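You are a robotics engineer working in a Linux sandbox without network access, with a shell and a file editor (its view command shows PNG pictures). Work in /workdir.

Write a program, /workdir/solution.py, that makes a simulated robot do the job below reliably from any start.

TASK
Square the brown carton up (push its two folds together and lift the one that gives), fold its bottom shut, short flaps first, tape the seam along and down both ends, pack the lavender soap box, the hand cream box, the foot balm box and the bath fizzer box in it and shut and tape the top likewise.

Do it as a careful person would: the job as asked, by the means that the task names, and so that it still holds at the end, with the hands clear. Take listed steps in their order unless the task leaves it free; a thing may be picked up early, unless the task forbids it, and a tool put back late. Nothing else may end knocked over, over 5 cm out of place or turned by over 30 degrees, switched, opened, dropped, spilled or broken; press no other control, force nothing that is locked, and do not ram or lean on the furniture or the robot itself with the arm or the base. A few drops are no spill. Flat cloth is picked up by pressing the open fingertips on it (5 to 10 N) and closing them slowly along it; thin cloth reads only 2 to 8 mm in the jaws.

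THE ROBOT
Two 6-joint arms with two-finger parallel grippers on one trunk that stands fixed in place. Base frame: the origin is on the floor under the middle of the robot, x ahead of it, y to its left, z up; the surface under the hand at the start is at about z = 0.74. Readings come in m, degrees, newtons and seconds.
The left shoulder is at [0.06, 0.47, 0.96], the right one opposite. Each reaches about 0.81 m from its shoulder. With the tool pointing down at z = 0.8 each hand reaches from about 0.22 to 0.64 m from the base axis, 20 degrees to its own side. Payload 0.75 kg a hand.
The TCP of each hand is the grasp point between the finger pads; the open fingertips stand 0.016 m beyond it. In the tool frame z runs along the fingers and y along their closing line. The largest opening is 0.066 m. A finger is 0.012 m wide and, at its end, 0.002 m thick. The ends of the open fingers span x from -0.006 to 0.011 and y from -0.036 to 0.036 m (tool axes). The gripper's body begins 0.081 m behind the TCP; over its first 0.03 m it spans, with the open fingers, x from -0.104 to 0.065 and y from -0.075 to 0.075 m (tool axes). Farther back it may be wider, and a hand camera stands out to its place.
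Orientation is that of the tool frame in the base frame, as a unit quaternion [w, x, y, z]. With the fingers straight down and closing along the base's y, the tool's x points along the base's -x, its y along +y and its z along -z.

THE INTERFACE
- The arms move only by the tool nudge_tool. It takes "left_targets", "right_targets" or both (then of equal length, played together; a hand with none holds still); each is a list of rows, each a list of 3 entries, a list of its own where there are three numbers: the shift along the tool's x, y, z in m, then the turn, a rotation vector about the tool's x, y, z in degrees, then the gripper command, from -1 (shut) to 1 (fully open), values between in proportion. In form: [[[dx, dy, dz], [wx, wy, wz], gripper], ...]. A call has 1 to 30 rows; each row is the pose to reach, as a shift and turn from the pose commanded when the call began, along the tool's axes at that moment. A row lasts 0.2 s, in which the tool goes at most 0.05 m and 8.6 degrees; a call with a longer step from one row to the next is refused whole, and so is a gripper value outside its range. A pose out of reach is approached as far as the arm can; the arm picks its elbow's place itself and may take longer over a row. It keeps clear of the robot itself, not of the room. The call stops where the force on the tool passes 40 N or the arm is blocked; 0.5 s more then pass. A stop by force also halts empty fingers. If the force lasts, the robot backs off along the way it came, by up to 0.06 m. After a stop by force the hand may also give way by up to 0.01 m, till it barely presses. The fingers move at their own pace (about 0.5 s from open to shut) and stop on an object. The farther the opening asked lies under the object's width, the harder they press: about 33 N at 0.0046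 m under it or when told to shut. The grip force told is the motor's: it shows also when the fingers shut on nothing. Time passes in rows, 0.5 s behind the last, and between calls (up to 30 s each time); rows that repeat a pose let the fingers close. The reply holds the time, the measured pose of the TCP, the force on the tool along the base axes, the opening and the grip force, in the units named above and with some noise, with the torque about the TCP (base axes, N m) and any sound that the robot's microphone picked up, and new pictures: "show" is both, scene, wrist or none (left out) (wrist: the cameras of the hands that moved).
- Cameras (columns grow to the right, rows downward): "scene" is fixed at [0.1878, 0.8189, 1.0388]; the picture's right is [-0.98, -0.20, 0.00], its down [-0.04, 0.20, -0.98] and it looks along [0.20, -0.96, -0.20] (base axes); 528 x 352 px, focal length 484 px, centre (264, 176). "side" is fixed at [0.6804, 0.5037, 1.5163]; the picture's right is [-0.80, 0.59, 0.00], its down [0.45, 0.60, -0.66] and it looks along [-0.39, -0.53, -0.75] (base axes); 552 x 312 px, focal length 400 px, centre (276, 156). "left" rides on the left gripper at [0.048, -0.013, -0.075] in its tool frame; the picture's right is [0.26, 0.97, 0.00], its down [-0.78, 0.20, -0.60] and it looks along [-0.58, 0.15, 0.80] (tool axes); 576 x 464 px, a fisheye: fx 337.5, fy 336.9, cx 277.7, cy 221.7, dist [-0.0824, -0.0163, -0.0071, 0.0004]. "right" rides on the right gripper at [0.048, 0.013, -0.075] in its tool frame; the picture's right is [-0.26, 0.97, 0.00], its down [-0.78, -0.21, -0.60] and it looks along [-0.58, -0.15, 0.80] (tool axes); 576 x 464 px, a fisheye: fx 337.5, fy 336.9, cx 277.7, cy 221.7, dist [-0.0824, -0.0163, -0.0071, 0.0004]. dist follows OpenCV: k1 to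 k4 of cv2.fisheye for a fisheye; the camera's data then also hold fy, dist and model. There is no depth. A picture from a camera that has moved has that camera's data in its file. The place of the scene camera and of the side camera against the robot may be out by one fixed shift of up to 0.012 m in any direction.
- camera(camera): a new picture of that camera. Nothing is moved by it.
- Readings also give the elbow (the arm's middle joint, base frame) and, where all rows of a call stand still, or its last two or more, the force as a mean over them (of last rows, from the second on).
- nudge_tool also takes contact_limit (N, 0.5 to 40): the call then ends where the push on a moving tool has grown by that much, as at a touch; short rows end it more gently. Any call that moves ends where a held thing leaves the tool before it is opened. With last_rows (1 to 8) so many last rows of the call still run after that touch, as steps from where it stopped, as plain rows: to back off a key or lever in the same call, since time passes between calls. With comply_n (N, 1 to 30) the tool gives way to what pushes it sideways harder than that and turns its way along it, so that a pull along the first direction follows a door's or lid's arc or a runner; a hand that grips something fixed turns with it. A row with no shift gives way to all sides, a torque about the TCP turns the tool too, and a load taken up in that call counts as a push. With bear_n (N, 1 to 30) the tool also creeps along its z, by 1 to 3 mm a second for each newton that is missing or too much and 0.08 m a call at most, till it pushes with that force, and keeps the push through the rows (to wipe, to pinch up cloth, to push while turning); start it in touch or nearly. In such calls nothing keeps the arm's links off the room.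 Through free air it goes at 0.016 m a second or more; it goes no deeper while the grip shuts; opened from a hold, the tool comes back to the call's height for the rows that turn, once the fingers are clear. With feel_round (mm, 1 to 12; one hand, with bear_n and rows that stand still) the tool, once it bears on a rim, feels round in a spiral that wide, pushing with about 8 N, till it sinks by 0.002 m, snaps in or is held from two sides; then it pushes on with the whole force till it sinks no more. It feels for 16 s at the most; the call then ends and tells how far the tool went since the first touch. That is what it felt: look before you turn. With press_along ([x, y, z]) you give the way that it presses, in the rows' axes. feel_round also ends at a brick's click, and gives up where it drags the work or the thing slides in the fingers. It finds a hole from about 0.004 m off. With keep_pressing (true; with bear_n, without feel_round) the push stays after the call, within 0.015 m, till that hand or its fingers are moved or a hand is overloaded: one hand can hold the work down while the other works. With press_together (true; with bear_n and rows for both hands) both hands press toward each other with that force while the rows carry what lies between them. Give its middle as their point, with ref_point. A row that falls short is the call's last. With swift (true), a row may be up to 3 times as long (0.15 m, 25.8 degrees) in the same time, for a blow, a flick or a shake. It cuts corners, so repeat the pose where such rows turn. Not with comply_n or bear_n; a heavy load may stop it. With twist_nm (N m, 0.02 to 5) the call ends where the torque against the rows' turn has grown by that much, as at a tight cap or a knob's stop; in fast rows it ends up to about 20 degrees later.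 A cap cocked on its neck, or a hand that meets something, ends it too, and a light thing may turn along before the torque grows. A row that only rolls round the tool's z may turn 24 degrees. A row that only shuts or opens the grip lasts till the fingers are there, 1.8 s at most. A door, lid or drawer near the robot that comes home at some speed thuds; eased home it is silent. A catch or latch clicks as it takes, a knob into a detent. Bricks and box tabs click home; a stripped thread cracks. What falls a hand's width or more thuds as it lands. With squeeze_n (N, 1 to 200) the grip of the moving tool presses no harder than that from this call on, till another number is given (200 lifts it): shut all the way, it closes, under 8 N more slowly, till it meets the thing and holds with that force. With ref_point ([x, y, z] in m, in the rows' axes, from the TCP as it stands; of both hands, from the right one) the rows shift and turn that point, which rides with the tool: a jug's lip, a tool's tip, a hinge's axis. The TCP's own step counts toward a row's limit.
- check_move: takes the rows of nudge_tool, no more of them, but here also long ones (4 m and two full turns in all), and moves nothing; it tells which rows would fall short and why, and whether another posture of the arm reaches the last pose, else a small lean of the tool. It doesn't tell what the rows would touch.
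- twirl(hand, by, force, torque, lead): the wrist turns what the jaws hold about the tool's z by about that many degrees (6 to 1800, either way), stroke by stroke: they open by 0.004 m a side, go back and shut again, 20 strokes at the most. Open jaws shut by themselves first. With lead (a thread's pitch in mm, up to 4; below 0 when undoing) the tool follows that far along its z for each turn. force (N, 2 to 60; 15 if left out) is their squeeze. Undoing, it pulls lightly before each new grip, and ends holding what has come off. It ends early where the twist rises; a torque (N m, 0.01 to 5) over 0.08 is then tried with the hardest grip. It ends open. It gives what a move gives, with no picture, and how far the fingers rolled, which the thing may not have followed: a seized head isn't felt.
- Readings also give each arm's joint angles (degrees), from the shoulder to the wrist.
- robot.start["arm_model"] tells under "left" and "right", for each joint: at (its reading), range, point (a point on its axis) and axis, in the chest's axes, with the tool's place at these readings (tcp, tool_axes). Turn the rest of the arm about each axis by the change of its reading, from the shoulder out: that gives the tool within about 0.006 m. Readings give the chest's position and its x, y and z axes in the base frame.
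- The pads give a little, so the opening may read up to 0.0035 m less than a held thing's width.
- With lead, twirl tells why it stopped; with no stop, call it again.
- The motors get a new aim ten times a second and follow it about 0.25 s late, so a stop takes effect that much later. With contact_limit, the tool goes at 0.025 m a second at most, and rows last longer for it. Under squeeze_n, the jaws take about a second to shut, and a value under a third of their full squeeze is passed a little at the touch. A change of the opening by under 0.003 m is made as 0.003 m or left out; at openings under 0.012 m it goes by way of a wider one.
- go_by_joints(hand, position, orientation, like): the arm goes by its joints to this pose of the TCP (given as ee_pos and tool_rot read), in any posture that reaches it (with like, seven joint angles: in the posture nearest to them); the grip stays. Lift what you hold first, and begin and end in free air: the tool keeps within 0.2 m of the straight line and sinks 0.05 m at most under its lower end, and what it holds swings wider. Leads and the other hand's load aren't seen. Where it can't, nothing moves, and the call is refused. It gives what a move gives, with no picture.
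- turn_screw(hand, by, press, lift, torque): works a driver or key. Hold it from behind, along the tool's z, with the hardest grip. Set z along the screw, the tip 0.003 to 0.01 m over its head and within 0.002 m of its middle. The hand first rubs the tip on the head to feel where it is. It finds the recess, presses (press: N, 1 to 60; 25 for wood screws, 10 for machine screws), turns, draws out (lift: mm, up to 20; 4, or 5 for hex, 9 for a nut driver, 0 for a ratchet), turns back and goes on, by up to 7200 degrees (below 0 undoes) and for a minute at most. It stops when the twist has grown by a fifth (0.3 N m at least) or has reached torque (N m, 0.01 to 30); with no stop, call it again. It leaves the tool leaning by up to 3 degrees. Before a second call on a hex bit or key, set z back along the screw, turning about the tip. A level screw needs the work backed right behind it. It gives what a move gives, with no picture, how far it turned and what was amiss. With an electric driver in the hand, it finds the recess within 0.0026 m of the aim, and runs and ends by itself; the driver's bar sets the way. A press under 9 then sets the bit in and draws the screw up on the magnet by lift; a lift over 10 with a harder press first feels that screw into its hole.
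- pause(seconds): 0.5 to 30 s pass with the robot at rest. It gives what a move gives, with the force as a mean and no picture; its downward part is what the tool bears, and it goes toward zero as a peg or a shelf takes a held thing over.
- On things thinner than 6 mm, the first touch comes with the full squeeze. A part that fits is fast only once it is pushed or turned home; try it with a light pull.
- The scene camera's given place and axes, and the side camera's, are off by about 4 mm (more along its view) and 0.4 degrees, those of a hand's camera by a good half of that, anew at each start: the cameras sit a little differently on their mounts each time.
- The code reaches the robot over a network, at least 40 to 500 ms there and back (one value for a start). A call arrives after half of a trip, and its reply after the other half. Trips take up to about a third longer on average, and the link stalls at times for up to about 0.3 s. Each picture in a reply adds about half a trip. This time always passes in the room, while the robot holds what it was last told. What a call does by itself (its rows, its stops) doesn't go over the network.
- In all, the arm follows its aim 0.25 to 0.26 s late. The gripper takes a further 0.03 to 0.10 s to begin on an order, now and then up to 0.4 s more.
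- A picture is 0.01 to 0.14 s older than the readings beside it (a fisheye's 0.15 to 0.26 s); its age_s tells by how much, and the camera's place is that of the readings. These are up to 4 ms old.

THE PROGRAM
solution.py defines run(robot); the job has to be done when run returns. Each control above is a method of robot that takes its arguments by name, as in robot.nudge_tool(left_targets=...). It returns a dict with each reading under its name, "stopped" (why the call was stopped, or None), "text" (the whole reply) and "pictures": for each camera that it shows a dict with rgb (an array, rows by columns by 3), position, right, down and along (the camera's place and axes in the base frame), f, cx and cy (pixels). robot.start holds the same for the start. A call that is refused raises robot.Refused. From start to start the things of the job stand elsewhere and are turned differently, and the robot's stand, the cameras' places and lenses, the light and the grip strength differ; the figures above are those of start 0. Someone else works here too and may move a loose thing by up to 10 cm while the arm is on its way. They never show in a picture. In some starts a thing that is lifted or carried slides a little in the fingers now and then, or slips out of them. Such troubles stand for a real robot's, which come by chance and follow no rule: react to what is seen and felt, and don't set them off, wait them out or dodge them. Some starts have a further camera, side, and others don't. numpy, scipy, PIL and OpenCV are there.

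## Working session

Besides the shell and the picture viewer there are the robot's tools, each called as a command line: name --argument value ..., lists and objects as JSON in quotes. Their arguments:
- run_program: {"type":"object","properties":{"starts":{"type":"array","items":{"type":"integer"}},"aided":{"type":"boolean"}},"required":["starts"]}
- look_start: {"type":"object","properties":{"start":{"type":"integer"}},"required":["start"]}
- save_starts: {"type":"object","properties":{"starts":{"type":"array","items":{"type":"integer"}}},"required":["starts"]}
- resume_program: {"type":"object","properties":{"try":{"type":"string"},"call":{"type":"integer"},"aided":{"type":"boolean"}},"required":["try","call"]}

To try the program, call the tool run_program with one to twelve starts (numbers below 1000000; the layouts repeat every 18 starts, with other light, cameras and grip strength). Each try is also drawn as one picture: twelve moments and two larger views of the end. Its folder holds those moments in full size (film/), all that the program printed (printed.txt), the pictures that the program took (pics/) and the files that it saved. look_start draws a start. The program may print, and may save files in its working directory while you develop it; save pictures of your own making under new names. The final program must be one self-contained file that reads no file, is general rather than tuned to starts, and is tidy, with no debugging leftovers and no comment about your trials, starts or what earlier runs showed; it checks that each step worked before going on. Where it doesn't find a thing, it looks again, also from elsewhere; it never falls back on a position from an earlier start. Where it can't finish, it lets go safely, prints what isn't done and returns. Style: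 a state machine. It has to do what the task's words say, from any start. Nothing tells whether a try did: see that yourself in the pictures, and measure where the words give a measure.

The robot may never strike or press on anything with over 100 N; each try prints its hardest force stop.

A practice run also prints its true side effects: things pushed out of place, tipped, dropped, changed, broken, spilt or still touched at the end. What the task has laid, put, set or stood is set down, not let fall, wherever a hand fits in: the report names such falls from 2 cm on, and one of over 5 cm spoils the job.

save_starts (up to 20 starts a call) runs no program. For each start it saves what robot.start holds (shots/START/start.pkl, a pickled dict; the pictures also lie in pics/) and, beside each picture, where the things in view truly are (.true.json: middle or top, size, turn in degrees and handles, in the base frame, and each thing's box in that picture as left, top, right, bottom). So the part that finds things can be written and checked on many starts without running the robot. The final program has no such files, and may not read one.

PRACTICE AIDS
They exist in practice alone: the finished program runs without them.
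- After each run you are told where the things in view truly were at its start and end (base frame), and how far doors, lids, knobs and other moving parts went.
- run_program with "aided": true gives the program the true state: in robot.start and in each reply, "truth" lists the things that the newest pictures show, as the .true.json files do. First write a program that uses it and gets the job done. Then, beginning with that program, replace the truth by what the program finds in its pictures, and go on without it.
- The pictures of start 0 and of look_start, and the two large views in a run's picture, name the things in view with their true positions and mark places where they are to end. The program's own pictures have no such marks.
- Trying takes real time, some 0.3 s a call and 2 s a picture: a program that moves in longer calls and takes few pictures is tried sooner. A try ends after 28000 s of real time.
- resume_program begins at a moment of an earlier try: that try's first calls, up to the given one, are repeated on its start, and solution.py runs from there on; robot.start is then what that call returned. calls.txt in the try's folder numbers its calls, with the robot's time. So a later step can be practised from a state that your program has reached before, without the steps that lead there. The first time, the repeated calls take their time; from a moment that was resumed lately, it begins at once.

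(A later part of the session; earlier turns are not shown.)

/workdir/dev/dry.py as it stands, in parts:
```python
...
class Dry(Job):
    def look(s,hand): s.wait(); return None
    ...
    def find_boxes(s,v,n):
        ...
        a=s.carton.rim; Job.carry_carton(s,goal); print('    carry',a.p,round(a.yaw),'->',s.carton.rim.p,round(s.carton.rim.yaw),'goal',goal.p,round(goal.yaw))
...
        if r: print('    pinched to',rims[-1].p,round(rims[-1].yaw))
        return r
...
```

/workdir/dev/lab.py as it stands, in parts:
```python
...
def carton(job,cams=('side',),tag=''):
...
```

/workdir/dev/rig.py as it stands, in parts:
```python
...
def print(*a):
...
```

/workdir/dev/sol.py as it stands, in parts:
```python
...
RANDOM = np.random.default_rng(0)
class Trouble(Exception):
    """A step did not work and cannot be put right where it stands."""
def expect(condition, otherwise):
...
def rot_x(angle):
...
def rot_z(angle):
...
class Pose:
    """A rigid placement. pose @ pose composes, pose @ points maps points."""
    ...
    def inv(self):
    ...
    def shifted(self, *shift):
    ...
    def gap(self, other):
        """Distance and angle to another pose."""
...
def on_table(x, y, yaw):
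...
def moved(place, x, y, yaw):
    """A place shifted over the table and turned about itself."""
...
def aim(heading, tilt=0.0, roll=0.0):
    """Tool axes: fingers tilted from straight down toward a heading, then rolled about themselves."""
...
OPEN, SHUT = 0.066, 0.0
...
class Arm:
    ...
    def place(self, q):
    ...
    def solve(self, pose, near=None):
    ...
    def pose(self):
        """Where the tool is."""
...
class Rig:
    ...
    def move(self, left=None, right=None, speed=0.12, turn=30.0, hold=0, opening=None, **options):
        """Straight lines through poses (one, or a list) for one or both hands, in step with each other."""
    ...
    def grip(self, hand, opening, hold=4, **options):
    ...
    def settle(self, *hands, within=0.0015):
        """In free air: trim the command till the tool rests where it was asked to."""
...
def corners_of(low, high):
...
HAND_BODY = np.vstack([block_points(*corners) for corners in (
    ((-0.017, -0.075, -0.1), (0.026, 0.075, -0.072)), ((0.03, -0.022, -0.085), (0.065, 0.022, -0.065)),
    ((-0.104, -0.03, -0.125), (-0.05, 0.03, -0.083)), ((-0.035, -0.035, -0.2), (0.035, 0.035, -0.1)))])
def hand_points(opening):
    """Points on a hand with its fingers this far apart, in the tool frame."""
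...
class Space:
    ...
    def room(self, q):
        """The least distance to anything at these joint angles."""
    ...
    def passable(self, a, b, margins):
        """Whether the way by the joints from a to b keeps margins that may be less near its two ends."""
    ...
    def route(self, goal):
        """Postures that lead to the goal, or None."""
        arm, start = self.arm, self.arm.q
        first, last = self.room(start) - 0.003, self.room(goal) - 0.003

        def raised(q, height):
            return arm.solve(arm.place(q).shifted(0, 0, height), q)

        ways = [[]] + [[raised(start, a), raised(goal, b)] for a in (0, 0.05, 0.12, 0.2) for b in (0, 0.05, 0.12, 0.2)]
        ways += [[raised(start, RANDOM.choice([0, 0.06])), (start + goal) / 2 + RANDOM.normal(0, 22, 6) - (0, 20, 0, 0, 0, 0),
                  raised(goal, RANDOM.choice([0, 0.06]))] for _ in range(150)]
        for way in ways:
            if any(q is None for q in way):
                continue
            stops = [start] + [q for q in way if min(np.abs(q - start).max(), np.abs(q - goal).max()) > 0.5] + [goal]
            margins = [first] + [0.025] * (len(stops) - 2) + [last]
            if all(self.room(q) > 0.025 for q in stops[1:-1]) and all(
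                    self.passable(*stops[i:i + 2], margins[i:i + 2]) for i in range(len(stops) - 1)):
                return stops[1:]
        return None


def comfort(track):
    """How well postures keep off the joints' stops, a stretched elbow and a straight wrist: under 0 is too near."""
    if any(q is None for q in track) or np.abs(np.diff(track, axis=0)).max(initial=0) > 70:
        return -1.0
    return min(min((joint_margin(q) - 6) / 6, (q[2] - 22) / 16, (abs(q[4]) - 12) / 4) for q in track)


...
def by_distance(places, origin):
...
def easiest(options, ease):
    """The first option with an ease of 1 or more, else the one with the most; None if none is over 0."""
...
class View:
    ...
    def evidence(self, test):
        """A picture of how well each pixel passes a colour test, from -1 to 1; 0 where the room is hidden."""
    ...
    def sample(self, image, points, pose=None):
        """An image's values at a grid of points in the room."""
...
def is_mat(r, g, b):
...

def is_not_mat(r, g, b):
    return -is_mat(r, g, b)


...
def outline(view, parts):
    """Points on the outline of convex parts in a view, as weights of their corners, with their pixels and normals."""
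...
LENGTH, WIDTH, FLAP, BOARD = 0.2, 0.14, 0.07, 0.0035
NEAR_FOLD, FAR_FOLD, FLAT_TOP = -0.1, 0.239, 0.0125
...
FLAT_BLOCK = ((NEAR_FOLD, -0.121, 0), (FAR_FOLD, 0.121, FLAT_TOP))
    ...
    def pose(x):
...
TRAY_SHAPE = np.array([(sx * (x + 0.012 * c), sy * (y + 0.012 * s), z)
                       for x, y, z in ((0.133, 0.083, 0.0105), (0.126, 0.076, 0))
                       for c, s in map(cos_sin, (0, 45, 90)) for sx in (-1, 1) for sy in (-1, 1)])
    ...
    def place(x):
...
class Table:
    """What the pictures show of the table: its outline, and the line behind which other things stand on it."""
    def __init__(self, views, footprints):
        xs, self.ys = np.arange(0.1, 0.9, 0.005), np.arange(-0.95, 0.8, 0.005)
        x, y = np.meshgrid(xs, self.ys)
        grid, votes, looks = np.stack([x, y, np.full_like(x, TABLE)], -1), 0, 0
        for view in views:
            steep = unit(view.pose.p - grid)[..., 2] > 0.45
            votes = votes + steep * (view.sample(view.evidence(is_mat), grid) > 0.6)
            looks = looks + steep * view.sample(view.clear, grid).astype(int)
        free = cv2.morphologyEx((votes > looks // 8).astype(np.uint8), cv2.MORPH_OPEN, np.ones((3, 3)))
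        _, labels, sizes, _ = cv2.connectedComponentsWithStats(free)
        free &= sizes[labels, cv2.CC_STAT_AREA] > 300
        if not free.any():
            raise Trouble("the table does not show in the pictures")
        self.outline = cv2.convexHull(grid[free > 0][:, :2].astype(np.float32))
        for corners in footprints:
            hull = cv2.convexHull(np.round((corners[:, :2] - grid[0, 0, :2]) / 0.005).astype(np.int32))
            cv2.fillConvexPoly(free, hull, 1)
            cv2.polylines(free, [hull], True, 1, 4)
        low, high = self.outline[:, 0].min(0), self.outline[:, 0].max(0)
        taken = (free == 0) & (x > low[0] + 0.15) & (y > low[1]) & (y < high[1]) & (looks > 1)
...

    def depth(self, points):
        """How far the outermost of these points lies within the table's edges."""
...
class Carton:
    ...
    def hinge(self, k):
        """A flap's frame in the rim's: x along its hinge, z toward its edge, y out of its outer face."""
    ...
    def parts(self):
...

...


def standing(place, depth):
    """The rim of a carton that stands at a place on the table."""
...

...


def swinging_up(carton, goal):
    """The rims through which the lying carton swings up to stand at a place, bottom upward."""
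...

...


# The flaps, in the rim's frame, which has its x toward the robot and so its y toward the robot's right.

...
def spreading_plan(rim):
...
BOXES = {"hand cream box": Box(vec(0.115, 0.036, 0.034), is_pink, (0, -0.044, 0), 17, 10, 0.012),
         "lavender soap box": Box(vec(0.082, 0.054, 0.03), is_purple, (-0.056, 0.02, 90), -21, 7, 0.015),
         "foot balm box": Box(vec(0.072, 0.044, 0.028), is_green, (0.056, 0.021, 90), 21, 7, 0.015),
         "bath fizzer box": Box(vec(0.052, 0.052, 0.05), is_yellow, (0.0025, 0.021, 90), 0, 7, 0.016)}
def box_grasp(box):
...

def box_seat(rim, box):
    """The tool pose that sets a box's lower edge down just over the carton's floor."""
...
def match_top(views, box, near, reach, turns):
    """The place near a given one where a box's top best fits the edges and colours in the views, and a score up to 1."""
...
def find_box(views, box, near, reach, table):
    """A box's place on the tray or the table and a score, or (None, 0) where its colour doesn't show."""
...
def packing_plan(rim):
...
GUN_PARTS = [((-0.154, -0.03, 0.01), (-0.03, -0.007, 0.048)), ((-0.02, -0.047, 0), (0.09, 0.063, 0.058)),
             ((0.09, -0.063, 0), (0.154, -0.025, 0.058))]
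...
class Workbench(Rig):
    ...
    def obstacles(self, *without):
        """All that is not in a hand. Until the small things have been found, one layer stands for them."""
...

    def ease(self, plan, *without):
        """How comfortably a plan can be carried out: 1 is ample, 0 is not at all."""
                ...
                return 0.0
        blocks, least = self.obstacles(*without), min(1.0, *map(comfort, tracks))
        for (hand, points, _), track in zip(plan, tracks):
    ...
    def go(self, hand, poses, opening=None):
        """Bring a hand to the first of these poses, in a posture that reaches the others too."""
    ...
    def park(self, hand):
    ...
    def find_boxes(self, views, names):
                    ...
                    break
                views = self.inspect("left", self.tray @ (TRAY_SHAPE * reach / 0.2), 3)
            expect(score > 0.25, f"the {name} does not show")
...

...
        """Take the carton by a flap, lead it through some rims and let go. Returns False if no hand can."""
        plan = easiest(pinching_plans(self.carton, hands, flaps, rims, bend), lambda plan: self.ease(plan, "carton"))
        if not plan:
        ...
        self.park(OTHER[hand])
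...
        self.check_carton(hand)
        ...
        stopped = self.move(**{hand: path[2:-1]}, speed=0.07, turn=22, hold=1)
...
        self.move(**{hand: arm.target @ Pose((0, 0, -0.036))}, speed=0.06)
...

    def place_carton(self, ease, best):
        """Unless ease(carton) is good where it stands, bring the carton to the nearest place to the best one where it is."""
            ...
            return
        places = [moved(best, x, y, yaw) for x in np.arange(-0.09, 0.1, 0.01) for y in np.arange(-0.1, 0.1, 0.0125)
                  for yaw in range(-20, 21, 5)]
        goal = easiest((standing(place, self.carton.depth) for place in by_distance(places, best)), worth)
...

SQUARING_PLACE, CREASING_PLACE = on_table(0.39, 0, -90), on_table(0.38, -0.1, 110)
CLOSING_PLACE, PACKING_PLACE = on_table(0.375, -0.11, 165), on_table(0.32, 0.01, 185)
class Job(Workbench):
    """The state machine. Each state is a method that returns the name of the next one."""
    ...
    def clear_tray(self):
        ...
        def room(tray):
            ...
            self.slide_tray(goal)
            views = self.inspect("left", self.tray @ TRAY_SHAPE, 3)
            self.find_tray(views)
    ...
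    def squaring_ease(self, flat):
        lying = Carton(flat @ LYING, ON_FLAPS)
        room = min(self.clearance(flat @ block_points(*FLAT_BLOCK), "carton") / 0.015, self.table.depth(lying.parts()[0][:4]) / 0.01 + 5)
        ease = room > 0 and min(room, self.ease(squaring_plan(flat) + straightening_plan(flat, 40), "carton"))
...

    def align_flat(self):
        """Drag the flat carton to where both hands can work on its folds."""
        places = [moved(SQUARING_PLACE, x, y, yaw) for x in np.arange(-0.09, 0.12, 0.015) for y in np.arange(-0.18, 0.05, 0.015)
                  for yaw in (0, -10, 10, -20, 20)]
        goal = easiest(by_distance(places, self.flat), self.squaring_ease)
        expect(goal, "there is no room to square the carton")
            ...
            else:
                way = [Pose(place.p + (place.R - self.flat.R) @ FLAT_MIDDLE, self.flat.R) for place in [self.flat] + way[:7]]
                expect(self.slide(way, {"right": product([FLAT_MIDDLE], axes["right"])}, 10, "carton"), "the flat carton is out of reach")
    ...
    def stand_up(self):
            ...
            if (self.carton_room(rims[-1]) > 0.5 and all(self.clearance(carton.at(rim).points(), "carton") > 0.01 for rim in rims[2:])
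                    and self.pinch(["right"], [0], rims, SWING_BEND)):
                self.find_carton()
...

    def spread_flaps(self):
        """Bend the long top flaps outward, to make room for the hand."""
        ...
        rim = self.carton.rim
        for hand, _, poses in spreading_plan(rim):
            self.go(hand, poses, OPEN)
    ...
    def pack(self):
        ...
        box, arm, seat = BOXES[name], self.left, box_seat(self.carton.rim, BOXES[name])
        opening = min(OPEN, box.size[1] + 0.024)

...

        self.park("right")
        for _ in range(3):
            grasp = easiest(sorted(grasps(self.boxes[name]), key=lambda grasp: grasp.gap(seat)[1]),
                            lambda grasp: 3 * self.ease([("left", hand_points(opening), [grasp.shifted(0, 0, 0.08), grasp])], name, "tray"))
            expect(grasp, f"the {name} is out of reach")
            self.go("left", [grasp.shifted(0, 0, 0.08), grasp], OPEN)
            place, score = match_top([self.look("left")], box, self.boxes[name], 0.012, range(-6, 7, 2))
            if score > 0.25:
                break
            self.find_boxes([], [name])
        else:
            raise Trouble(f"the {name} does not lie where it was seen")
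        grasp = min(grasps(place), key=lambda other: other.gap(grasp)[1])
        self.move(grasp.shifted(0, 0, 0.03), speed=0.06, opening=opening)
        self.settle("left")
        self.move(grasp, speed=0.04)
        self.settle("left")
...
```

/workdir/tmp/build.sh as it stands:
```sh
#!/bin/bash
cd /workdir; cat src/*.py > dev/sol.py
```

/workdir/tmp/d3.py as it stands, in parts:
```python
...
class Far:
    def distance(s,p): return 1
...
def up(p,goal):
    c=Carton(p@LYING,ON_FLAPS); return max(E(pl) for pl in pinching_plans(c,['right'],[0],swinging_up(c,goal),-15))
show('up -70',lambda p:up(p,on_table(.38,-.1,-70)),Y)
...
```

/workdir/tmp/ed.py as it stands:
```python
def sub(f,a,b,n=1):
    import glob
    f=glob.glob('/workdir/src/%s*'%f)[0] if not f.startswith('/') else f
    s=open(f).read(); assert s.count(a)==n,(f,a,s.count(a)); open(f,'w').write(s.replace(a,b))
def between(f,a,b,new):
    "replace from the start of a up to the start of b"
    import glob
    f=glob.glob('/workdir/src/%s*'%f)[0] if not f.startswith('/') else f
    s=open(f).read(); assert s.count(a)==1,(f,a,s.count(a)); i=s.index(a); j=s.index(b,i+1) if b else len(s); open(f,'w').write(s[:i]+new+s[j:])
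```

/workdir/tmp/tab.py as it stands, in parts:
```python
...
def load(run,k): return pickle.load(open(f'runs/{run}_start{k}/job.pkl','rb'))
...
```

```bash
cd /workdir; cd tmp; python3 - <<'EOF'
from ed import *
between('60','    def pinch(self','def standing(','''    def pinch(self, k, lean, roll, bend):
        """The tool pose, in the rim's frame, that holds a flap by its edge and bends it a little."""
        return self.hinge(k) @ Pose(R=rot_x(bend)) @ Pose((0, BOARD / 2, FLAP - 0.011), aim(0, lean, roll))


''')
between('61','def pinching_plans','# The flaps, in','''def pinching_plans(carton, hands, flaps, rims, bend=0):
    """The ways to take the carton by a flap and lead it through some rims. The flap may be bent at first."""
    back, blocks = Pose((0, 0, -0.036)), carton.blocks()
    for lean, k, roll, hand in product((15, -15, 0, -30, 30, -42, 42), flaps, (180, 0), hands):
        path = [rim @ carton.pinch(k, lean, roll, part) for rim, part in zip(rims, np.linspace(bend, 0, len(rims)))]
        if all(block.distance(path[0] @ HAND_BODY) > 0.01 for block in blocks):
            yield [(hand, hand_points(OPEN), [path[0] @ back] + path + [path[-1] @ back])]


''')
sub('61','def swinging_up(','SWING_BEND = -15\n\n\ndef swinging_up(')
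sub('70',"def pinch(self, hands, flaps, rims):","def pinch(self, hands, flaps, rims, bend=0):")
sub('70',"pinching_plans(self.carton, hands, flaps, rims)","pinching_plans(self.carton, hands, flaps, rims, bend)")
sub('70',"self.go(hand, path, 0.04)","self.go(hand, path, OPEN)")
sub('70',"self.grip(hand, 0.04, 3)","self.grip(hand, OPEN, 3)")
sub('80','self.pinch(["right"], [0], rims)','self.pinch(["right"], [0], rims, SWING_BEND)')
between('80','        plans = pinching_plans(lying','    def align_flat','''        plans = pinching_plans(lying, ["right"], [0], swinging_up(lying, CREASING_PLACE @ Pose(R=rot_z(180))), SWING_BEND)
        return ease and min(ease, max((self.ease(plan, "carton") for plan in plans), default=0))

''')
sub('/workdir/dev/dry.py',"def pinch(s,h,f,rims):\n        r=Job.pinch(s,h,f,rims)","def pinch(s,h,f,rims,b=0):\n        r=Job.pinch(s,h,f,rims,b)")
sub('/workdir/tmp/d3.py',"swinging_up(c,goal)))","swinging_up(c,goal),-15))")
EOF
cd ..; bash tmp/build.sh; python3 tmp/d3.py 1 | tail -26; timeout 500 python3 dev/dry.py 053 1 0
```

```text
up -70
     yaw-120        yaw-105        yaw -90        yaw -75        yaw -60      
0.48 .1###########  #########8888  #888888888888  888888#######  #############
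0.46 .4###########  ##########888  ##88888888888  8888888######  #############
0.44 .6###########  ##########888  ###8888888888  88888888#####  #############
0.42 .7###########  ###########88  ###8888888888  888888888####  #############
0.40 .8###########  ############8  ####888888888  88888888889##  #############
0.38 09###########  #############  ####888888888  8888888888898  #############
0.36 1999999999999  9999999999999  #####88888888  8888888888888  9###########7
0.34 1777888888888  8888888888888  8888888888888  8888888888888  888#######6..
0.32 1777888888888  8888888888888  8888888888888  8888888888888  88888####7...
0.30 0777888888888  8888888888888  8888888888888  8888888888888  8888888886...
0.28 .777888888888  8888888888888  8888888888888  8888888888888  8888888888...
up near
     yaw-120        yaw-105        yaw -90        yaw -75        yaw -60      
0.48 .1###########  #############  #############  #############  #############
0.46 .4###########  #############  #############  #############  #############
0.44 .6###########  #############  #############  #############  #############
0.42 .7###########  #############  #############  #############  #############
0.40 .8###########  #############  #############  #############  #############
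0.38 09###########  #############  #############  #############  #############
0.36 1999#########  999##########  #############  #############  ############9
0.34 1777999######  999##########  #############  #############  ############9
0.32 1777999######  999##########  #############  #############  ############9
0.30 0777999######  999##########  #############  #############  ############9
0.28 .7779999#####  999##########  #############  #############  ############9
=== layout 1
  gun [ 0.468 -0.438  0.74 ] 0 table [ 0.125 -0.705] [0.895 0.485]
  take_stock cpu 7 robot 0 
    slide ['left'] [0.422 0.294 0.74 ] 118 -> [0.42 0.34 0.74] 118 True
  clear_tray cpu 0 robot 26 
  align_flat cpu 0 robot 0 
  sight_flat cpu 0 robot 11 1.0
  open_flat cpu 0 robot 41 
  straighten cpu 0 robot 37 
    pinched to [ 0.38  -0.1    0.909] -70
  stand_up cpu 4 robot 30 
  fold_short_flaps cpu 0 robot 31 
    pinched to [ 0.385 -0.11   0.91 ] 165
    carry [ 0.38  -0.1    0.911] 110 -> [ 0.385 -0.11   0.911] 165 goal [ 0.385 -0.11   0.911] 165
  fold_long_flaps cpu 1 robot 62 1.0
  fetch_gun cpu 0 robot 15 
  tape cpu 0 robot 43 
  tape_end cpu 0 robot 2 
  return_gun cpu 0 robot 16 
  turn_over cpu 1 robot 53 
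    pinched to [0.32  0.01  0.844] -175
    carry [ 0.385 -0.11   0.845] 165 -> [0.32  0.01  0.845] -175 goal [0.32  0.01  0.845] -175
  spread_flaps cpu 1 robot 64 
  pack cpu 1 robot 38 
  pack cpu 0 robot 29 
  pack cpu 0 robot 25 
  pack cpu 0 robot 36 
    pinched to [ 0.375 -0.11   0.844] 165
    carry [0.32  0.01  0.845] -175 -> [ 0.375 -0.11   0.845] 165 goal [ 0.375 -0.11   0.845] 165
  fold_short_flaps cpu 1 robot 57 
  fold_long_flaps cpu 0 robot 31 0.18061960081996742
  fetch_gun cpu 0 robot 16 
  tape cpu 1 robot 41 
  tape_end cpu 0 robot 2 
  return_gun cpu 0 robot 14 
  clear_carton cpu 0 robot 7 
    slide ['left'] [0.42  0.331 0.74 ] 118 -> [0.422 0.29  0.74 ] 118 True
  return_tray cpu 0 robot 27 
  finish cpu 0 robot 9 
=== layout 0
  gun [ 0.419 -0.544  0.74 ] -12 table [ 0.165 -0.8  ] [0.865 0.39 ]
  take_stock cpu 7 robot 0 
    slide ['left'] [0.376 0.189 0.74 ] 147 -> [0.38  0.295 0.74 ] 147 True
  clear_tray cpu 0 robot 26 
    slide ['left', 'right'] [ 0.372 -0.093  0.74 ] -2 -> [ 0.375 -0.09   0.74 ] -80 True
  align_flat cpu 1 robot 28 
  sight_flat cpu 0 robot 10 1.0
  open_flat cpu 1 robot 43 
  straighten cpu 1 robot 40 
    pinched to [ 0.38  -0.1    0.909] -70
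  stand_up cpu 3 robot 30 
  fold_short_flaps cpu 0 robot 30 
    pinched to [ 0.385 -0.11   0.91 ] 170
    carry [ 0.38  -0.1    0.911] 110 -> [ 0.385 -0.11   0.911] 170 goal [ 0.385 -0.11   0.911] 170
  fold_long_flaps cpu 1 robot 56 1.0
  fetch_gun cpu 0 robot 17 
  tape cpu 1 robot 44 
  tape_end cpu 0 robot 2 
  return_gun cpu 0 robot 14 
  turn_over cpu 1 robot 52 
    pinched to [0.32  0.01  0.844] -175
    carry [ 0.385 -0.11   0.845] 170 -> [0.32  0.01  0.845] -175 goal [0.32  0.01  0.845] -175
  spread_flaps cpu 1 robot 61 
  pack cpu 0 robot 37 
  pack cpu 0 robot 30 
  pack cpu 0 robot 28 
  pack cpu 0 robot 36 
    pinched to [ 0.375 -0.11   0.844] 165
    carry [0.32  0.01  0.845] -175 -> [ 0.375 -0.11   0.845] 165 goal [ 0.375 -0.11   0.845] 165
  fold_short_flaps cpu 1 robot 59 
  fold_long_flaps cpu 0 robot 28 1.0
  fetch_gun cpu 0 robot 16 
  tape cpu 1 robot 42 
  tape_end cpu 0 robot 2 
  return_gun cpu 0 robot 14 
  clear_carton cpu 0 robot 10 
    slide ['left'] [0.38  0.289 0.74 ] 147 -> [0.376 0.182 0.74 ] 147 True
  return_tray cpu 0 robot 31 
  finish cpu 0 robot 10 
```

```bash
cd /workdir; (timeout 500 python3 dev/dry.py 053 2 5 > /tmp/o1.txt 2>&1 & timeout 500 python3 dev/dry.py 053 6 8 > /tmp/o2.txt 2>&1; wait); cat /tmp/o1.txt /tmp/o2.txt | grep -v -E "^  (pack|fetch_gun|tape|tape_end|return_gun|open_flat|straighten|take_stock|clear_tray|finish|turn_over|spread_flaps|stand_up|align_flat|fold_short_flaps) cpu [0-9] |pinched"
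```

```text
=== layout 2
  gun [ 0.378 -0.597  0.74 ] 15 table [ 0.175 -0.855] [0.875 0.355]
    slide ['left'] [0.384 0.156 0.74 ] 67 -> [0.38 0.25 0.74] 67 True
    slide ['left', 'right'] [ 0.294 -0.219  0.74 ] -80 -> [ 0.36  -0.135  0.74 ] -80 False
    slide ['right'] [ 0.294 -0.219  0.74 ] -80 -> [ 0.322 -0.184  0.74 ] -80 True
  sight_flat cpu 0 robot 10 0.0
    slide ['left', 'right'] [ 0.322 -0.184  0.74 ] -80 -> [ 0.36  -0.135  0.74 ] -80 True
  sight_flat cpu 0 robot 12 1.0
  TROUBLE in stand_up the right hand finds no way to [ 0.197 -0.239  0.909]
=== layout 5
  gun [ 0.492 -0.552  0.74 ] 20 table [ 0.125 -0.805] [0.895 0.39 ]
    slide ['left'] [0.436 0.126 0.74 ] 37 -> [0.44  0.295 0.74 ] 37 True
    slide ['left', 'right'] [ 0.451 -0.248  0.74 ] -114 -> [ 0.375 -0.15   0.74 ] -100 False
    slide ['right'] [ 0.451 -0.248  0.74 ] -114 -> [ 0.411 -0.186  0.74 ] -114 True
  sight_flat cpu 0 robot 11 0.0
    slide ['left', 'right'] [ 0.411 -0.186  0.74 ] -114 -> [ 0.375 -0.15   0.74 ] -100 False
    slide ['right'] [ 0.411 -0.186  0.74 ] -114 -> [ 0.4   -0.169  0.74 ] -114 True
  sight_flat cpu 0 robot 7 0.0
    slide ['left', 'right'] [ 0.4   -0.169  0.74 ] -114 -> [ 0.375 -0.15   0.74 ] -100 False
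    slide ['right'] [ 0.4   -0.169  0.74 ] -114 -> [ 0.396 -0.163  0.74 ] -114 True
  sight_flat cpu 0 robot 7 0.0
    slide ['left', 'right'] [ 0.396 -0.163  0.74 ] -114 -> [ 0.375 -0.15   0.74 ] -100 True
  sight_flat cpu 0 robot 11 1.0
    carry [ 0.38  -0.1    0.911] 110 -> [ 0.375 -0.11   0.911] 170 goal [ 0.375 -0.11   0.911] 170
  fold_long_flaps cpu 1 robot 55 1.0
    carry [ 0.375 -0.11   0.845] 170 -> [0.32  0.01  0.845] -175 goal [0.32  0.01  0.845] -175
    carry [0.32  0.01  0.845] -175 -> [ 0.375 -0.11   0.845] 165 goal [ 0.375 -0.11   0.845] 165
  fold_long_flaps cpu 0 robot 29 0.6902754466145011
    slide ['right'] [ 0.375 -0.11   0.845] 165 -> [ 0.335 -0.17   0.845] 165 True
  clear_carton cpu 1 robot 30 
    slide ['left'] [0.44  0.286 0.74 ] 37 -> [0.434 0.086 0.74 ] 37 True
  return_tray cpu 0 robot 28 
=== layout 6
  gun [ 0.524 -0.469  0.74 ] -4 table [ 0.14  -0.745] [0.885 0.46 ]
    slide ['left'] [0.398 0.259 0.74 ] 173 -> [0.4  0.34 0.74] 173 True
    slide ['left', 'right'] [ 0.357 -0.142  0.74 ] -119 -> [ 0.36  -0.075  0.74 ] -90 True
  sight_flat cpu 0 robot 10 1.0
    carry [ 0.38  -0.1    0.911] 110 -> [ 0.315 -0.06   0.911] 180 goal [ 0.315 -0.06   0.911] 180
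  fold_long_flaps cpu 22 robot 60 1.0
    carry [ 0.315 -0.06   0.845] 180 -> [0.31  0.01  0.845] -175 goal [0.31  0.01  0.845] -175
    carry [0.31  0.01  0.845] -175 -> [ 0.335 -0.16   0.845] 155 goal [ 0.335 -0.16   0.845] 155
  fold_short_flaps cpu 14 robot 54 
  fold_long_flaps cpu 0 robot 28 0.0
  clear_carton cpu 0 robot 7 
    slide ['left'] [0.4   0.336 0.74 ] 173 -> [0.397 0.252 0.74 ] 173 True
  return_tray cpu 0 robot 29 
=== layout 8
    FEW VIEWS left 1
Traceback (most recent call last):
  File "/workdir/dev/dry.py", line 43, in <module>
    t0=time.process_time(); r0=f.r['time']; sol.print=lambda *a:None; was=state; state=s.step(state)
                                                                                       ~~~~~~^^^^^^^
  File "/workdir/dev/sol.py", line 1747, in step
    return getattr(self, state)()
           ~~~~~~~~~~~~~~~~~~~~^^
  File "/workdir/dev/sol.py", line 1773, in take_stock
    self.find_boxes([view for view in self.views if view.hand == "left"][-5:], BOXES)
    ~~~~~~~~~~~~~~~^^^^^^^^^^^^^^^^^^^^^^^^^^^^^^^^^^^^^^^^^^^^^^^^^^^^^^^^^^^^^^^^^^
  File "/workdir/dev/dry.py", line 24, in find_boxes
    if not s.boxes: Job.find_boxes(s,v,n)
                    ~~~~~~~~~~~~~~^^^^^^^
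  File "/workdir/dev/sol.py", line 1598, in find_boxes
    place, score = find_box(views, BOXES[name], self.tray.p, reach, self.table)
                   ~~~~~~~~^^^^^^^^^^^^^^^^^^^^^^^^^^^^^^^^^^^^^^^^^^^^^^^^^^^^
  File "/workdir/dev/sol.py", line 1348, in find_box
    spot, amount = spot_box(views, box, near, reach, table)
                   ~~~~~~~~^^^^^^^^^^^^^^^^^^^^^^^^^^^^^^^^
  File "/workdir/dev/sol.py", line 1308, in spot_box
    tinted = sum(view.sample(np.maximum(view.evidence(box.tint), 0), grid) for view in views)
  File "/workdir/dev/sol.py", line 1308, in <genexpr>
    tinted = sum(view.sample(np.maximum(view.evidence(box.tint), 0), grid) for view in views)
                 ^^^^^^^^^^^
AttributeError: 'NoneType' object has no attribute 'sample'
```

```bash
cd /workdir/tmp; python3 - <<'EOF'
from ed import *
between('25','        def raised(q','        for way in ways:','''        def leaving(q, back, height):
            """Draw back along the fingers, then go up."""
            drawn = arm.place(q) @ Pose((0, 0, -back))
            return [arm.solve(drawn, q), arm.solve(drawn.shifted(0, 0, height), q)]

        exits = ((0, 0), (0, 0.05), (0.03, 0), (0, 0.12), (0.03, 0.08), (0, 0.2))
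        outs, ins = ([leaving(q, *exit) for exit in exits] for q in (start, goal))
        ways = [a + b[::-1] for a in outs for b in ins]
        ways += [outs[RANDOM.integers(5)] + [(start + goal) / 2 + RANDOM.normal(0, 22, 6) - (0, 20, 0, 0, 0, 0)]
                 + ins[RANDOM.integers(5)][::-1] for _ in range(200)]
''')
between('25','            stops = [start] + [q for q in way','def comfort','''            stops = [start] + [q for q, before in zip(way + [goal], [start] + way) if np.abs(q - before).max() > 0.2]
            margins = [min(0.025, self.room(q) - 0.003) for q in stops]
            if min(margins) >= min(margins[0], margins[-1], 0.012) and all(
                    self.passable(*stops[i:i + 2], margins[i:i + 2]) for i in range(len(stops) - 1)):
                return stops[1:] or [goal]
        return None


''')
sub('25',"        first, last = self.room(start) - 0.003, self.room(goal) - 0.003\n","")
sub('70',"self.tray @ (TRAY_SHAPE * reach / 0.2), 3)","self.tray @ TRAY_SHAPE, 3)")
sub('80',"by_distance(places, self.flat), self.squaring_ease","by_distance(places, SQUARING_PLACE), self.squaring_ease")
sub('80',"on_table(0.39, 0, -90)","on_table(0.39, -0.05, -90)")
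sub('80',"for y in np.arange(-0.18, 0.05, 0.015)","for y in np.arange(-0.135, 0.1, 0.015)")
sub('80',"for place in [self.flat] + way[:7]]","for place in [self.flat] + way[:9]]")
EOF
cd ..; bash tmp/build.sh; cat > tmp/d5.py <<'EOF'
from tab import *
np.set_printoptions(precision=3,suppress=True,linewidth=170)
for k in (8,0,1,2,5,6):
    j,t=load('053',k); L=[v for v in j.views if v.hand=='left']; R=[v for v in j.views if v.hand=='right']
    gun=max(map(spot_gun,R),key=lambda f:f[1])[0]
    T=Table(j.views,[j.flat@corners_of(*FLAT_BLOCK),j.tray@TRAY_SHAPE]+[gun@corners_of(*p) for p in GUN_PARTS])
    o=[]
    for n,b in BOXES.items():
        p,sc=find_box(L[-5:],b,j.tray.p,.17,T); o.append('%s %.2f %s'%(n[:4],sc,None if p is None or n not in t else np.round(1e3*(p.p-t[n]['centre'])[:2])))
    print(k,len(L),*o,sep=' | '); j.table=T; pickle.dump((j,t),open(f'/tmp/t{k}.pkl','wb'))
tiles=[]; S=.003
xs=np.arange(.9,.1,-S); ys=np.arange(.7,-.85,-S); Y,X=np.meshgrid(ys,xs); G=np.stack([X,Y,np.full_like(X,.74)],-1)
for k in (0,2,5,6,8,1):
    j,t=pickle.load(open(f'/tmp/t{k}.pkl','rb')); img=np.zeros(X.shape+(3,),np.uint8); best=np.zeros(X.shape)
    for v in j.views:
        d=np.linalg.norm(G-v.pose.p,axis=-1); w=v.sample(v.clear,G)*(v.pose.p[2]-.74)/d; s=v.sample(v.rgb,G); img[w>best]=s[w>best]; best=np.maximum(best,w)
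    px=lambda P:np.array([((.7-p[1])/S,(.9-p[0])/S) for p in P]).astype(np.int32)
    cv2.polylines(img,[px(j.table.outline[:,0])],True,(255,255,0)); cv2.polylines(img,[px(np.c_[j.table.far,j.table.ys])],False,(255,0,255))
    tiles.append(img)
Image.fromarray(np.vstack([np.hstack(tiles[i:i+3]) for i in (0,3)])).save('tmp/a.png')
EOF
python3 tmp/d5.py
```

```text
8 | 14 | hand 0.00 None | lave 0.00 None | foot 0.00 None | bath 0.00 None
0 | 14 | hand 0.72 [-3. -4.] | lave 0.75 [-4. -4.] | foot 0.68 [-4. -5.] | bath 0.78 [-2. -5.]
1 | 13 | hand 0.67 [ 0. -9.] | lave 0.67 [ 0. -8.] | foot 0.65 [-0. -7.] | bath 0.75 [-2. -6.]
2 | 12 | hand 0.49 [1. 3.] | lave 0.47 [2. 3.] | foot 0.44 [3. 5.] | bath 0.39 [2. 5.]
5 | 12 | hand 0.68 [-1. -4.] | lave 0.62 [-1. -3.] | foot 0.66 [-2. -5.] | bath 0.75 [-2. -6.]
6 | 16 | hand 0.66 [ 4. 11.] | lave 0.39 [3. 9.] | foot 0.63 [4. 9.] | bath 0.75 [ 4. 10.]
```

View /workdir/tmp/a.png

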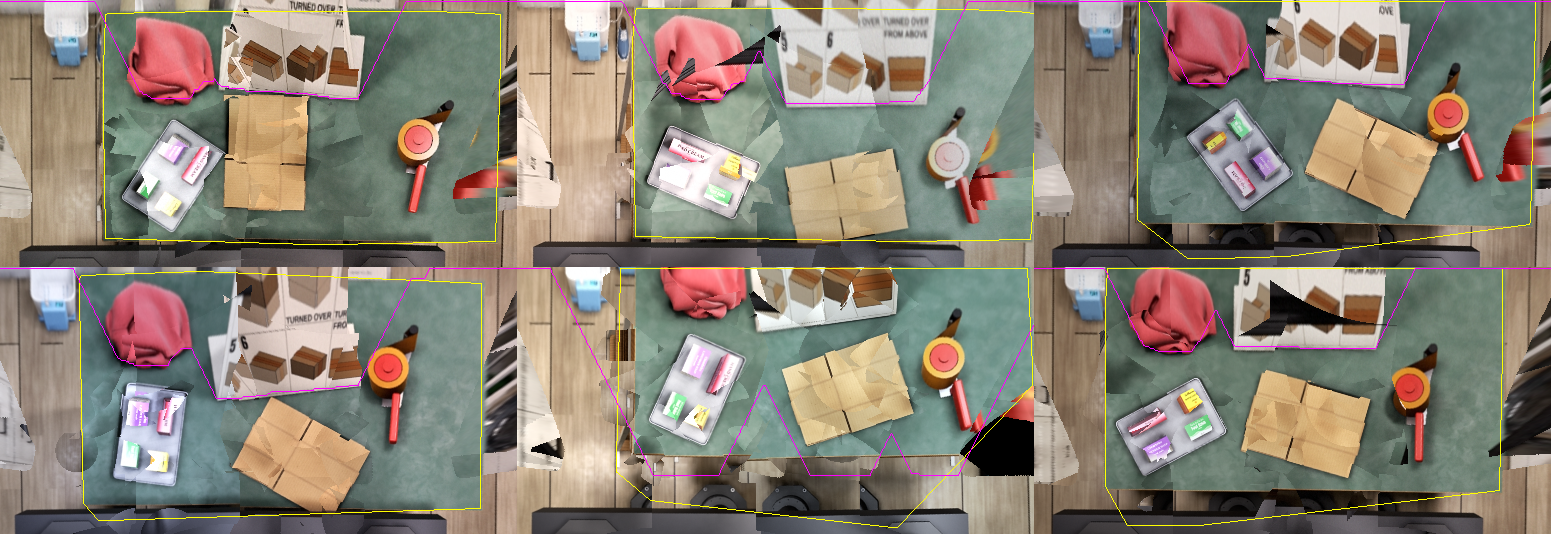

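```bash
cd /workdir/tmp; python3 - <<'EOF'
from ed import *
sub('45',"view.evidence(is_mat)","view.evidence(is_surely_mat)")
sub('30','def is_not_mat(','''def is_surely_mat(r, g, b):
    return np.minimum(is_mat(r, g, b), (g - b + 0.005) / 0.015)


def is_not_mat(''')
sub('45',"free &= sizes[labels, cv2.CC_STAT_AREA] > 300","free &= sizes[labels, cv2.CC_STAT_AREA] > 1200")
EOF
cd ..; bash tmp/build.sh; python3 tmp/d5.py
```

```text
8 | 14 | hand 0.58 [5. 4.] | lave 0.62 [5. 2.] | foot 0.60 [7. 2.] | bath 0.63 [7. 4.]
0 | 14 | hand 0.72 [-3. -4.] | lave 0.75 [-4. -4.] | foot 0.68 [-4. -5.] | bath 0.78 [-2. -5.]
1 | 13 | hand 0.67 [ 0. -9.] | lave 0.67 [ 0. -8.] | foot 0.65 [-0. -7.] | bath 0.75 [-2. -6.]
2 | 12 | hand 0.49 [1. 3.] | lave 0.47 [2. 3.] | foot 0.44 [3. 5.] | bath 0.39 [2. 5.]
5 | 12 | hand 0.68 [-1. -4.] | lave 0.62 [-1. -3.] | foot 0.66 [-2. -5.] | bath 0.75 [-2. -6.]
6 | 16 | hand 0.66 [ 4. 11.] | lave 0.39 [3. 9.] | foot 0.63 [4. 9.] | bath 0.75 [ 4. 10.]
```

View /workdir/tmp/a.png

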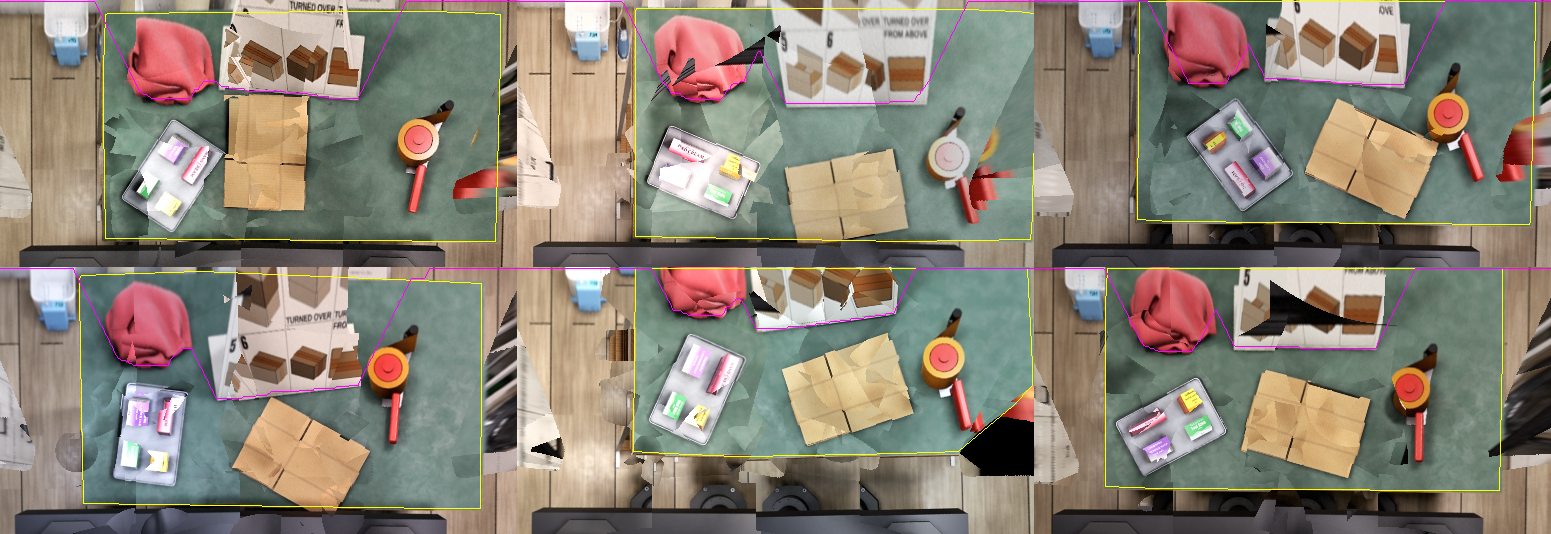

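```bash
cd /workdir; (timeout 550 python3 dev/dry.py 053 2 5 1 > /tmp/o1.txt 2>&1 & timeout 550 python3 dev/dry.py 053 8 6 0 > /tmp/o2.txt 2>&1; wait); cat /tmp/o1.txt /tmp/o2.txt | grep -v -E "^  [a-z_]* cpu [0-9] |pinched|gun \["
```

```text
=== layout 2
    slide ['left'] [0.384 0.156 0.74 ] 67 -> [0.38 0.25 0.74] 67 True
    slide ['left', 'right'] [ 0.294 -0.219  0.74 ] -80 -> [ 0.45 -0.05  0.74] -100 False
    slide ['right'] [ 0.294 -0.219  0.74 ] -80 -> [ 0.4   -0.084  0.74 ] -80 True
    slide ['left', 'right'] [ 0.4   -0.084  0.74 ] -80 -> [ 0.45 -0.05  0.74] -100 True
    carry [ 0.38  -0.1    0.911] 110 -> [ 0.395 -0.11   0.911] 165 goal [ 0.395 -0.11   0.911] 165
    carry [ 0.395 -0.11   0.845] 165 -> [0.31  0.01  0.845] 170 goal [0.31  0.01  0.845] 170
    carry [0.31  0.01  0.845] 170 -> [ 0.365 -0.11   0.845] 165 goal [ 0.365 -0.11   0.845] 165
    slide ['left'] [0.38 0.25 0.74] 67 -> [0.384 0.147 0.74 ] 67 True
=== layout 5
    slide ['left'] [0.435 0.089 0.74 ] 37 -> [0.44  0.295 0.74 ] 37 True
    slide ['left', 'right'] [ 0.451 -0.248  0.74 ] -114 -> [ 0.39  -0.065  0.74 ] -110 False
    slide ['right'] [ 0.451 -0.248  0.74 ] -114 -> [ 0.397 -0.073  0.74 ] -114 True
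    carry [ 0.38  -0.1    0.911] 110 -> [ 0.375 -0.11   0.911] 170 goal [ 0.375 -0.11   0.911] 170
    carry [ 0.375 -0.11   0.845] 170 -> [0.32  0.01  0.845] -175 goal [0.32  0.01  0.845] -175
    carry [0.32  0.01  0.845] -175 -> [ 0.375 -0.11   0.845] 165 goal [ 0.375 -0.11   0.845] 165
    slide ['right'] [ 0.375 -0.11   0.845] 165 -> [ 0.335 -0.17   0.845] 165 True
    slide ['left'] [0.44  0.292 0.74 ] 37 -> [0.434 0.086 0.74 ] 37 True
=== layout 1
    slide ['left'] [0.422 0.293 0.74 ] 118 -> [0.42 0.34 0.74] 118 True
    carry [ 0.38  -0.1    0.911] 110 -> [ 0.385 -0.11   0.911] 165 goal [ 0.385 -0.11   0.911] 165
    carry [ 0.385 -0.11   0.845] 165 -> [0.32  0.01  0.845] -175 goal [0.32  0.01  0.845] -175
    carry [0.32  0.01  0.845] -175 -> [ 0.375 -0.11   0.845] 165 goal [ 0.375 -0.11   0.845] 165
    slide ['left'] [0.42  0.338 0.74 ] 118 -> [0.422 0.29  0.74 ] 118 True
=== layout 8
    slide ['left'] [0.524 0.171 0.74 ] 156 -> [0.44 0.25 0.74] 156 True
    slide ['left', 'right'] [ 0.507 -0.225  0.74 ] -71 -> [ 0.375 -0.08   0.74 ] -90 False
    slide ['right'] [ 0.507 -0.225  0.74 ] -71 -> [ 0.375 -0.104  0.74 ] -71 True
    slide ['left', 'right'] [ 0.375 -0.104  0.74 ] -71 -> [ 0.375 -0.08   0.74 ] -90 True
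    carry [ 0.42  -0.14   0.911] 110 -> [ 0.4   -0.088  0.911] 110 goal [ 0.4   -0.088  0.911] 110
    carry [ 0.4   -0.088  0.911] 110 -> [ 0.395 -0.098  0.911] 165 goal [ 0.395 -0.098  0.911] 165
    carry [ 0.395 -0.098  0.845] 165 -> [0.39  0.06  0.845] 165 goal [0.39  0.06  0.845] 165
  spread_flaps cpu 16 robot 54 
  TROUBLE in pack the hand cream box is out of reach
=== layout 6
    slide ['left'] [0.397 0.254 0.74 ] 173 -> [0.4  0.34 0.74] 173 True
    slide ['left', 'right'] [ 0.357 -0.142  0.74 ] -119 -> [ 0.36 -0.05  0.74] -90 True
    carry [ 0.38  -0.1    0.911] 110 -> [ 0.315 -0.06   0.911] 180 goal [ 0.315 -0.06   0.911] 180
  fold_long_flaps cpu 22 robot 57 1.0
    carry [ 0.315 -0.06   0.845] 180 -> [0.31  0.01  0.845] -175 goal [0.31  0.01  0.845] -175
    carry [0.31  0.01  0.845] -175 -> [ 0.335 -0.16   0.845] 155 goal [ 0.335 -0.16   0.845] 155
  fold_short_flaps cpu 14 robot 53 
    slide ['left'] [0.4   0.326 0.74 ] 173 -> [0.397 0.252 0.74 ] 173 True
=== layout 0
    slide ['left'] [0.376 0.201 0.74 ] 147 -> [0.38  0.295 0.74 ] 147 True
    slide ['left', 'right'] [ 0.372 -0.093  0.74 ] -2 -> [ 0.375 -0.08   0.74 ] -90 True
    carry [ 0.38  -0.1    0.911] 110 -> [ 0.385 -0.11   0.911] 170 goal [ 0.385 -0.11   0.911] 170
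    carry [ 0.385 -0.11   0.845] 170 -> [0.32  0.01  0.845] -175 goal [0.32  0.01  0.845] -175
    carry [0.32  0.01  0.845] -175 -> [ 0.375 -0.11   0.845] 165 goal [ 0.375 -0.11   0.845] 165
    slide ['left'] [0.379 0.281 0.74 ] 147 -> [0.376 0.182 0.74 ] 147 True
```

```bash
cd /workdir/tmp; python3 - <<'EOF'
from ed import *
sub('80',"self.table.depth(lying.parts()[0][:4]) / 0.01 + 5)","\n                   self.table.depth(flat @ [(NEAR_FOLD, 0, 0), (FAR_FOLD, 0, 0)]) / 0.01 - 7)")
sub('70',"def place_carton(self, ease, best):","def place_carton(self, ease, best, turns=range(-20, 21, 5)):")
sub('70',"""for y in np.arange(-0.1, 0.1, 0.0125)
                  for yaw in range(-20, 21, 5)]""","for y in np.arange(-0.1, 0.1, 0.0125) for yaw in turns]")
sub('70',"def ease(self, plan, *without):","def ease(self, plan, *without, besides=()):")
sub('70',"blocks, least = self.obstacles(*without), min","blocks, least = self.obstacles(*without) + list(besides), min")
sub('62','def box_seat(','''def box_opening(box):
    return min(OPEN, box.size[1] + 0.024)


def picking_plans(place, box):
    """The ways to come down on a box."""
    grasps = [moved(place, 0, 0, turn) @ box_grasp(box) for turn in range(0, 360, 90 if box.size[0] == box.size[1] else 180)]
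    return [[("left", hand_points(box_opening(box)), [grasp.shifted(0, 0, 0.08), grasp])] for grasp in grasps]


def box_seat(''')
between('80','    def spread_flaps','        for hand, _, poses in spreading_plan','''    def packing_ease(self, carton):
        ease = self.ease(packing_plan(carton.rim), "carton")
        blocks = Carton(carton.rim, carton.depth, (-75, 0, -75, 0)).blocks()
        for name, place in self.boxes.items():
            ease = ease and min(ease, max(self.ease(plan, "carton", "tray", *BOXES, besides=blocks)
                                          for plan in picking_plans(place, BOXES[name])))
        return ease

    def spread_flaps(self):
        """Bend the long top flaps outward, to make room for the hand."""
        self.place_carton(lambda carton: self.ease(spreading_plan(carton.rim), "carton") and self.packing_ease(carton),
                          PACKING_PLACE, range(-70, 41, 10))
        rim = self.carton.rim
''')
between('80','        opening = min(OPEN, box.size[1]','        self.settle("left")\n        self.move(grasp, speed','''        self.park("right")
        for _ in range(3):
            plans = sorted(picking_plans(self.boxes[name], box), key=lambda plan: plan[0][2][1].gap(seat)[1])
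            plan = easiest(plans, lambda plan: 3 * self.ease(plan, name, "tray"))
            expect(plan, f"the {name} is out of reach")
            self.go("left", plan[0][2], OPEN)
            place, score = match_top([self.look("left")], box, self.boxes[name], 0.012, range(-6, 7, 2))
            if score > 0.25:
                break
            self.find_boxes([], [name])
        else:
            raise Trouble(f"the {name} does not lie where it was seen")
        grasp = place @ self.boxes[name].inv() @ plan[0][2][1]
        self.move(grasp.shifted(0, 0, 0.03), speed=0.06, opening=box_opening(box))
''')
EOF
cd ..; bash tmp/build.sh; timeout 550 python3 dev/dry.py 053 8 | grep -v -E "^  [a-z_]* cpu [0-9] |pinched|gun \["
```

```text
=== layout 8
    slide ['left'] [0.524 0.171 0.74 ] 156 -> [0.44 0.25 0.74] 156 True
    slide ['left', 'right'] [ 0.507 -0.225  0.74 ] -71 -> [ 0.42 -0.11  0.74] -90 False
    slide ['right'] [ 0.507 -0.225  0.74 ] -71 -> [ 0.413 -0.13   0.74 ] -71 True
    slide ['left', 'right'] [ 0.413 -0.13   0.74 ] -71 -> [ 0.42 -0.11  0.74] -90 True
    carry [ 0.42  -0.14   0.911] 110 -> [ 0.4   -0.088  0.911] 110 goal [ 0.4   -0.088  0.911] 110
    carry [ 0.4   -0.088  0.911] 110 -> [ 0.395 -0.098  0.911] 165 goal [ 0.395 -0.098  0.911] 165
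  TROUBLE in spread_flaps there is no place on the table for the next step
```

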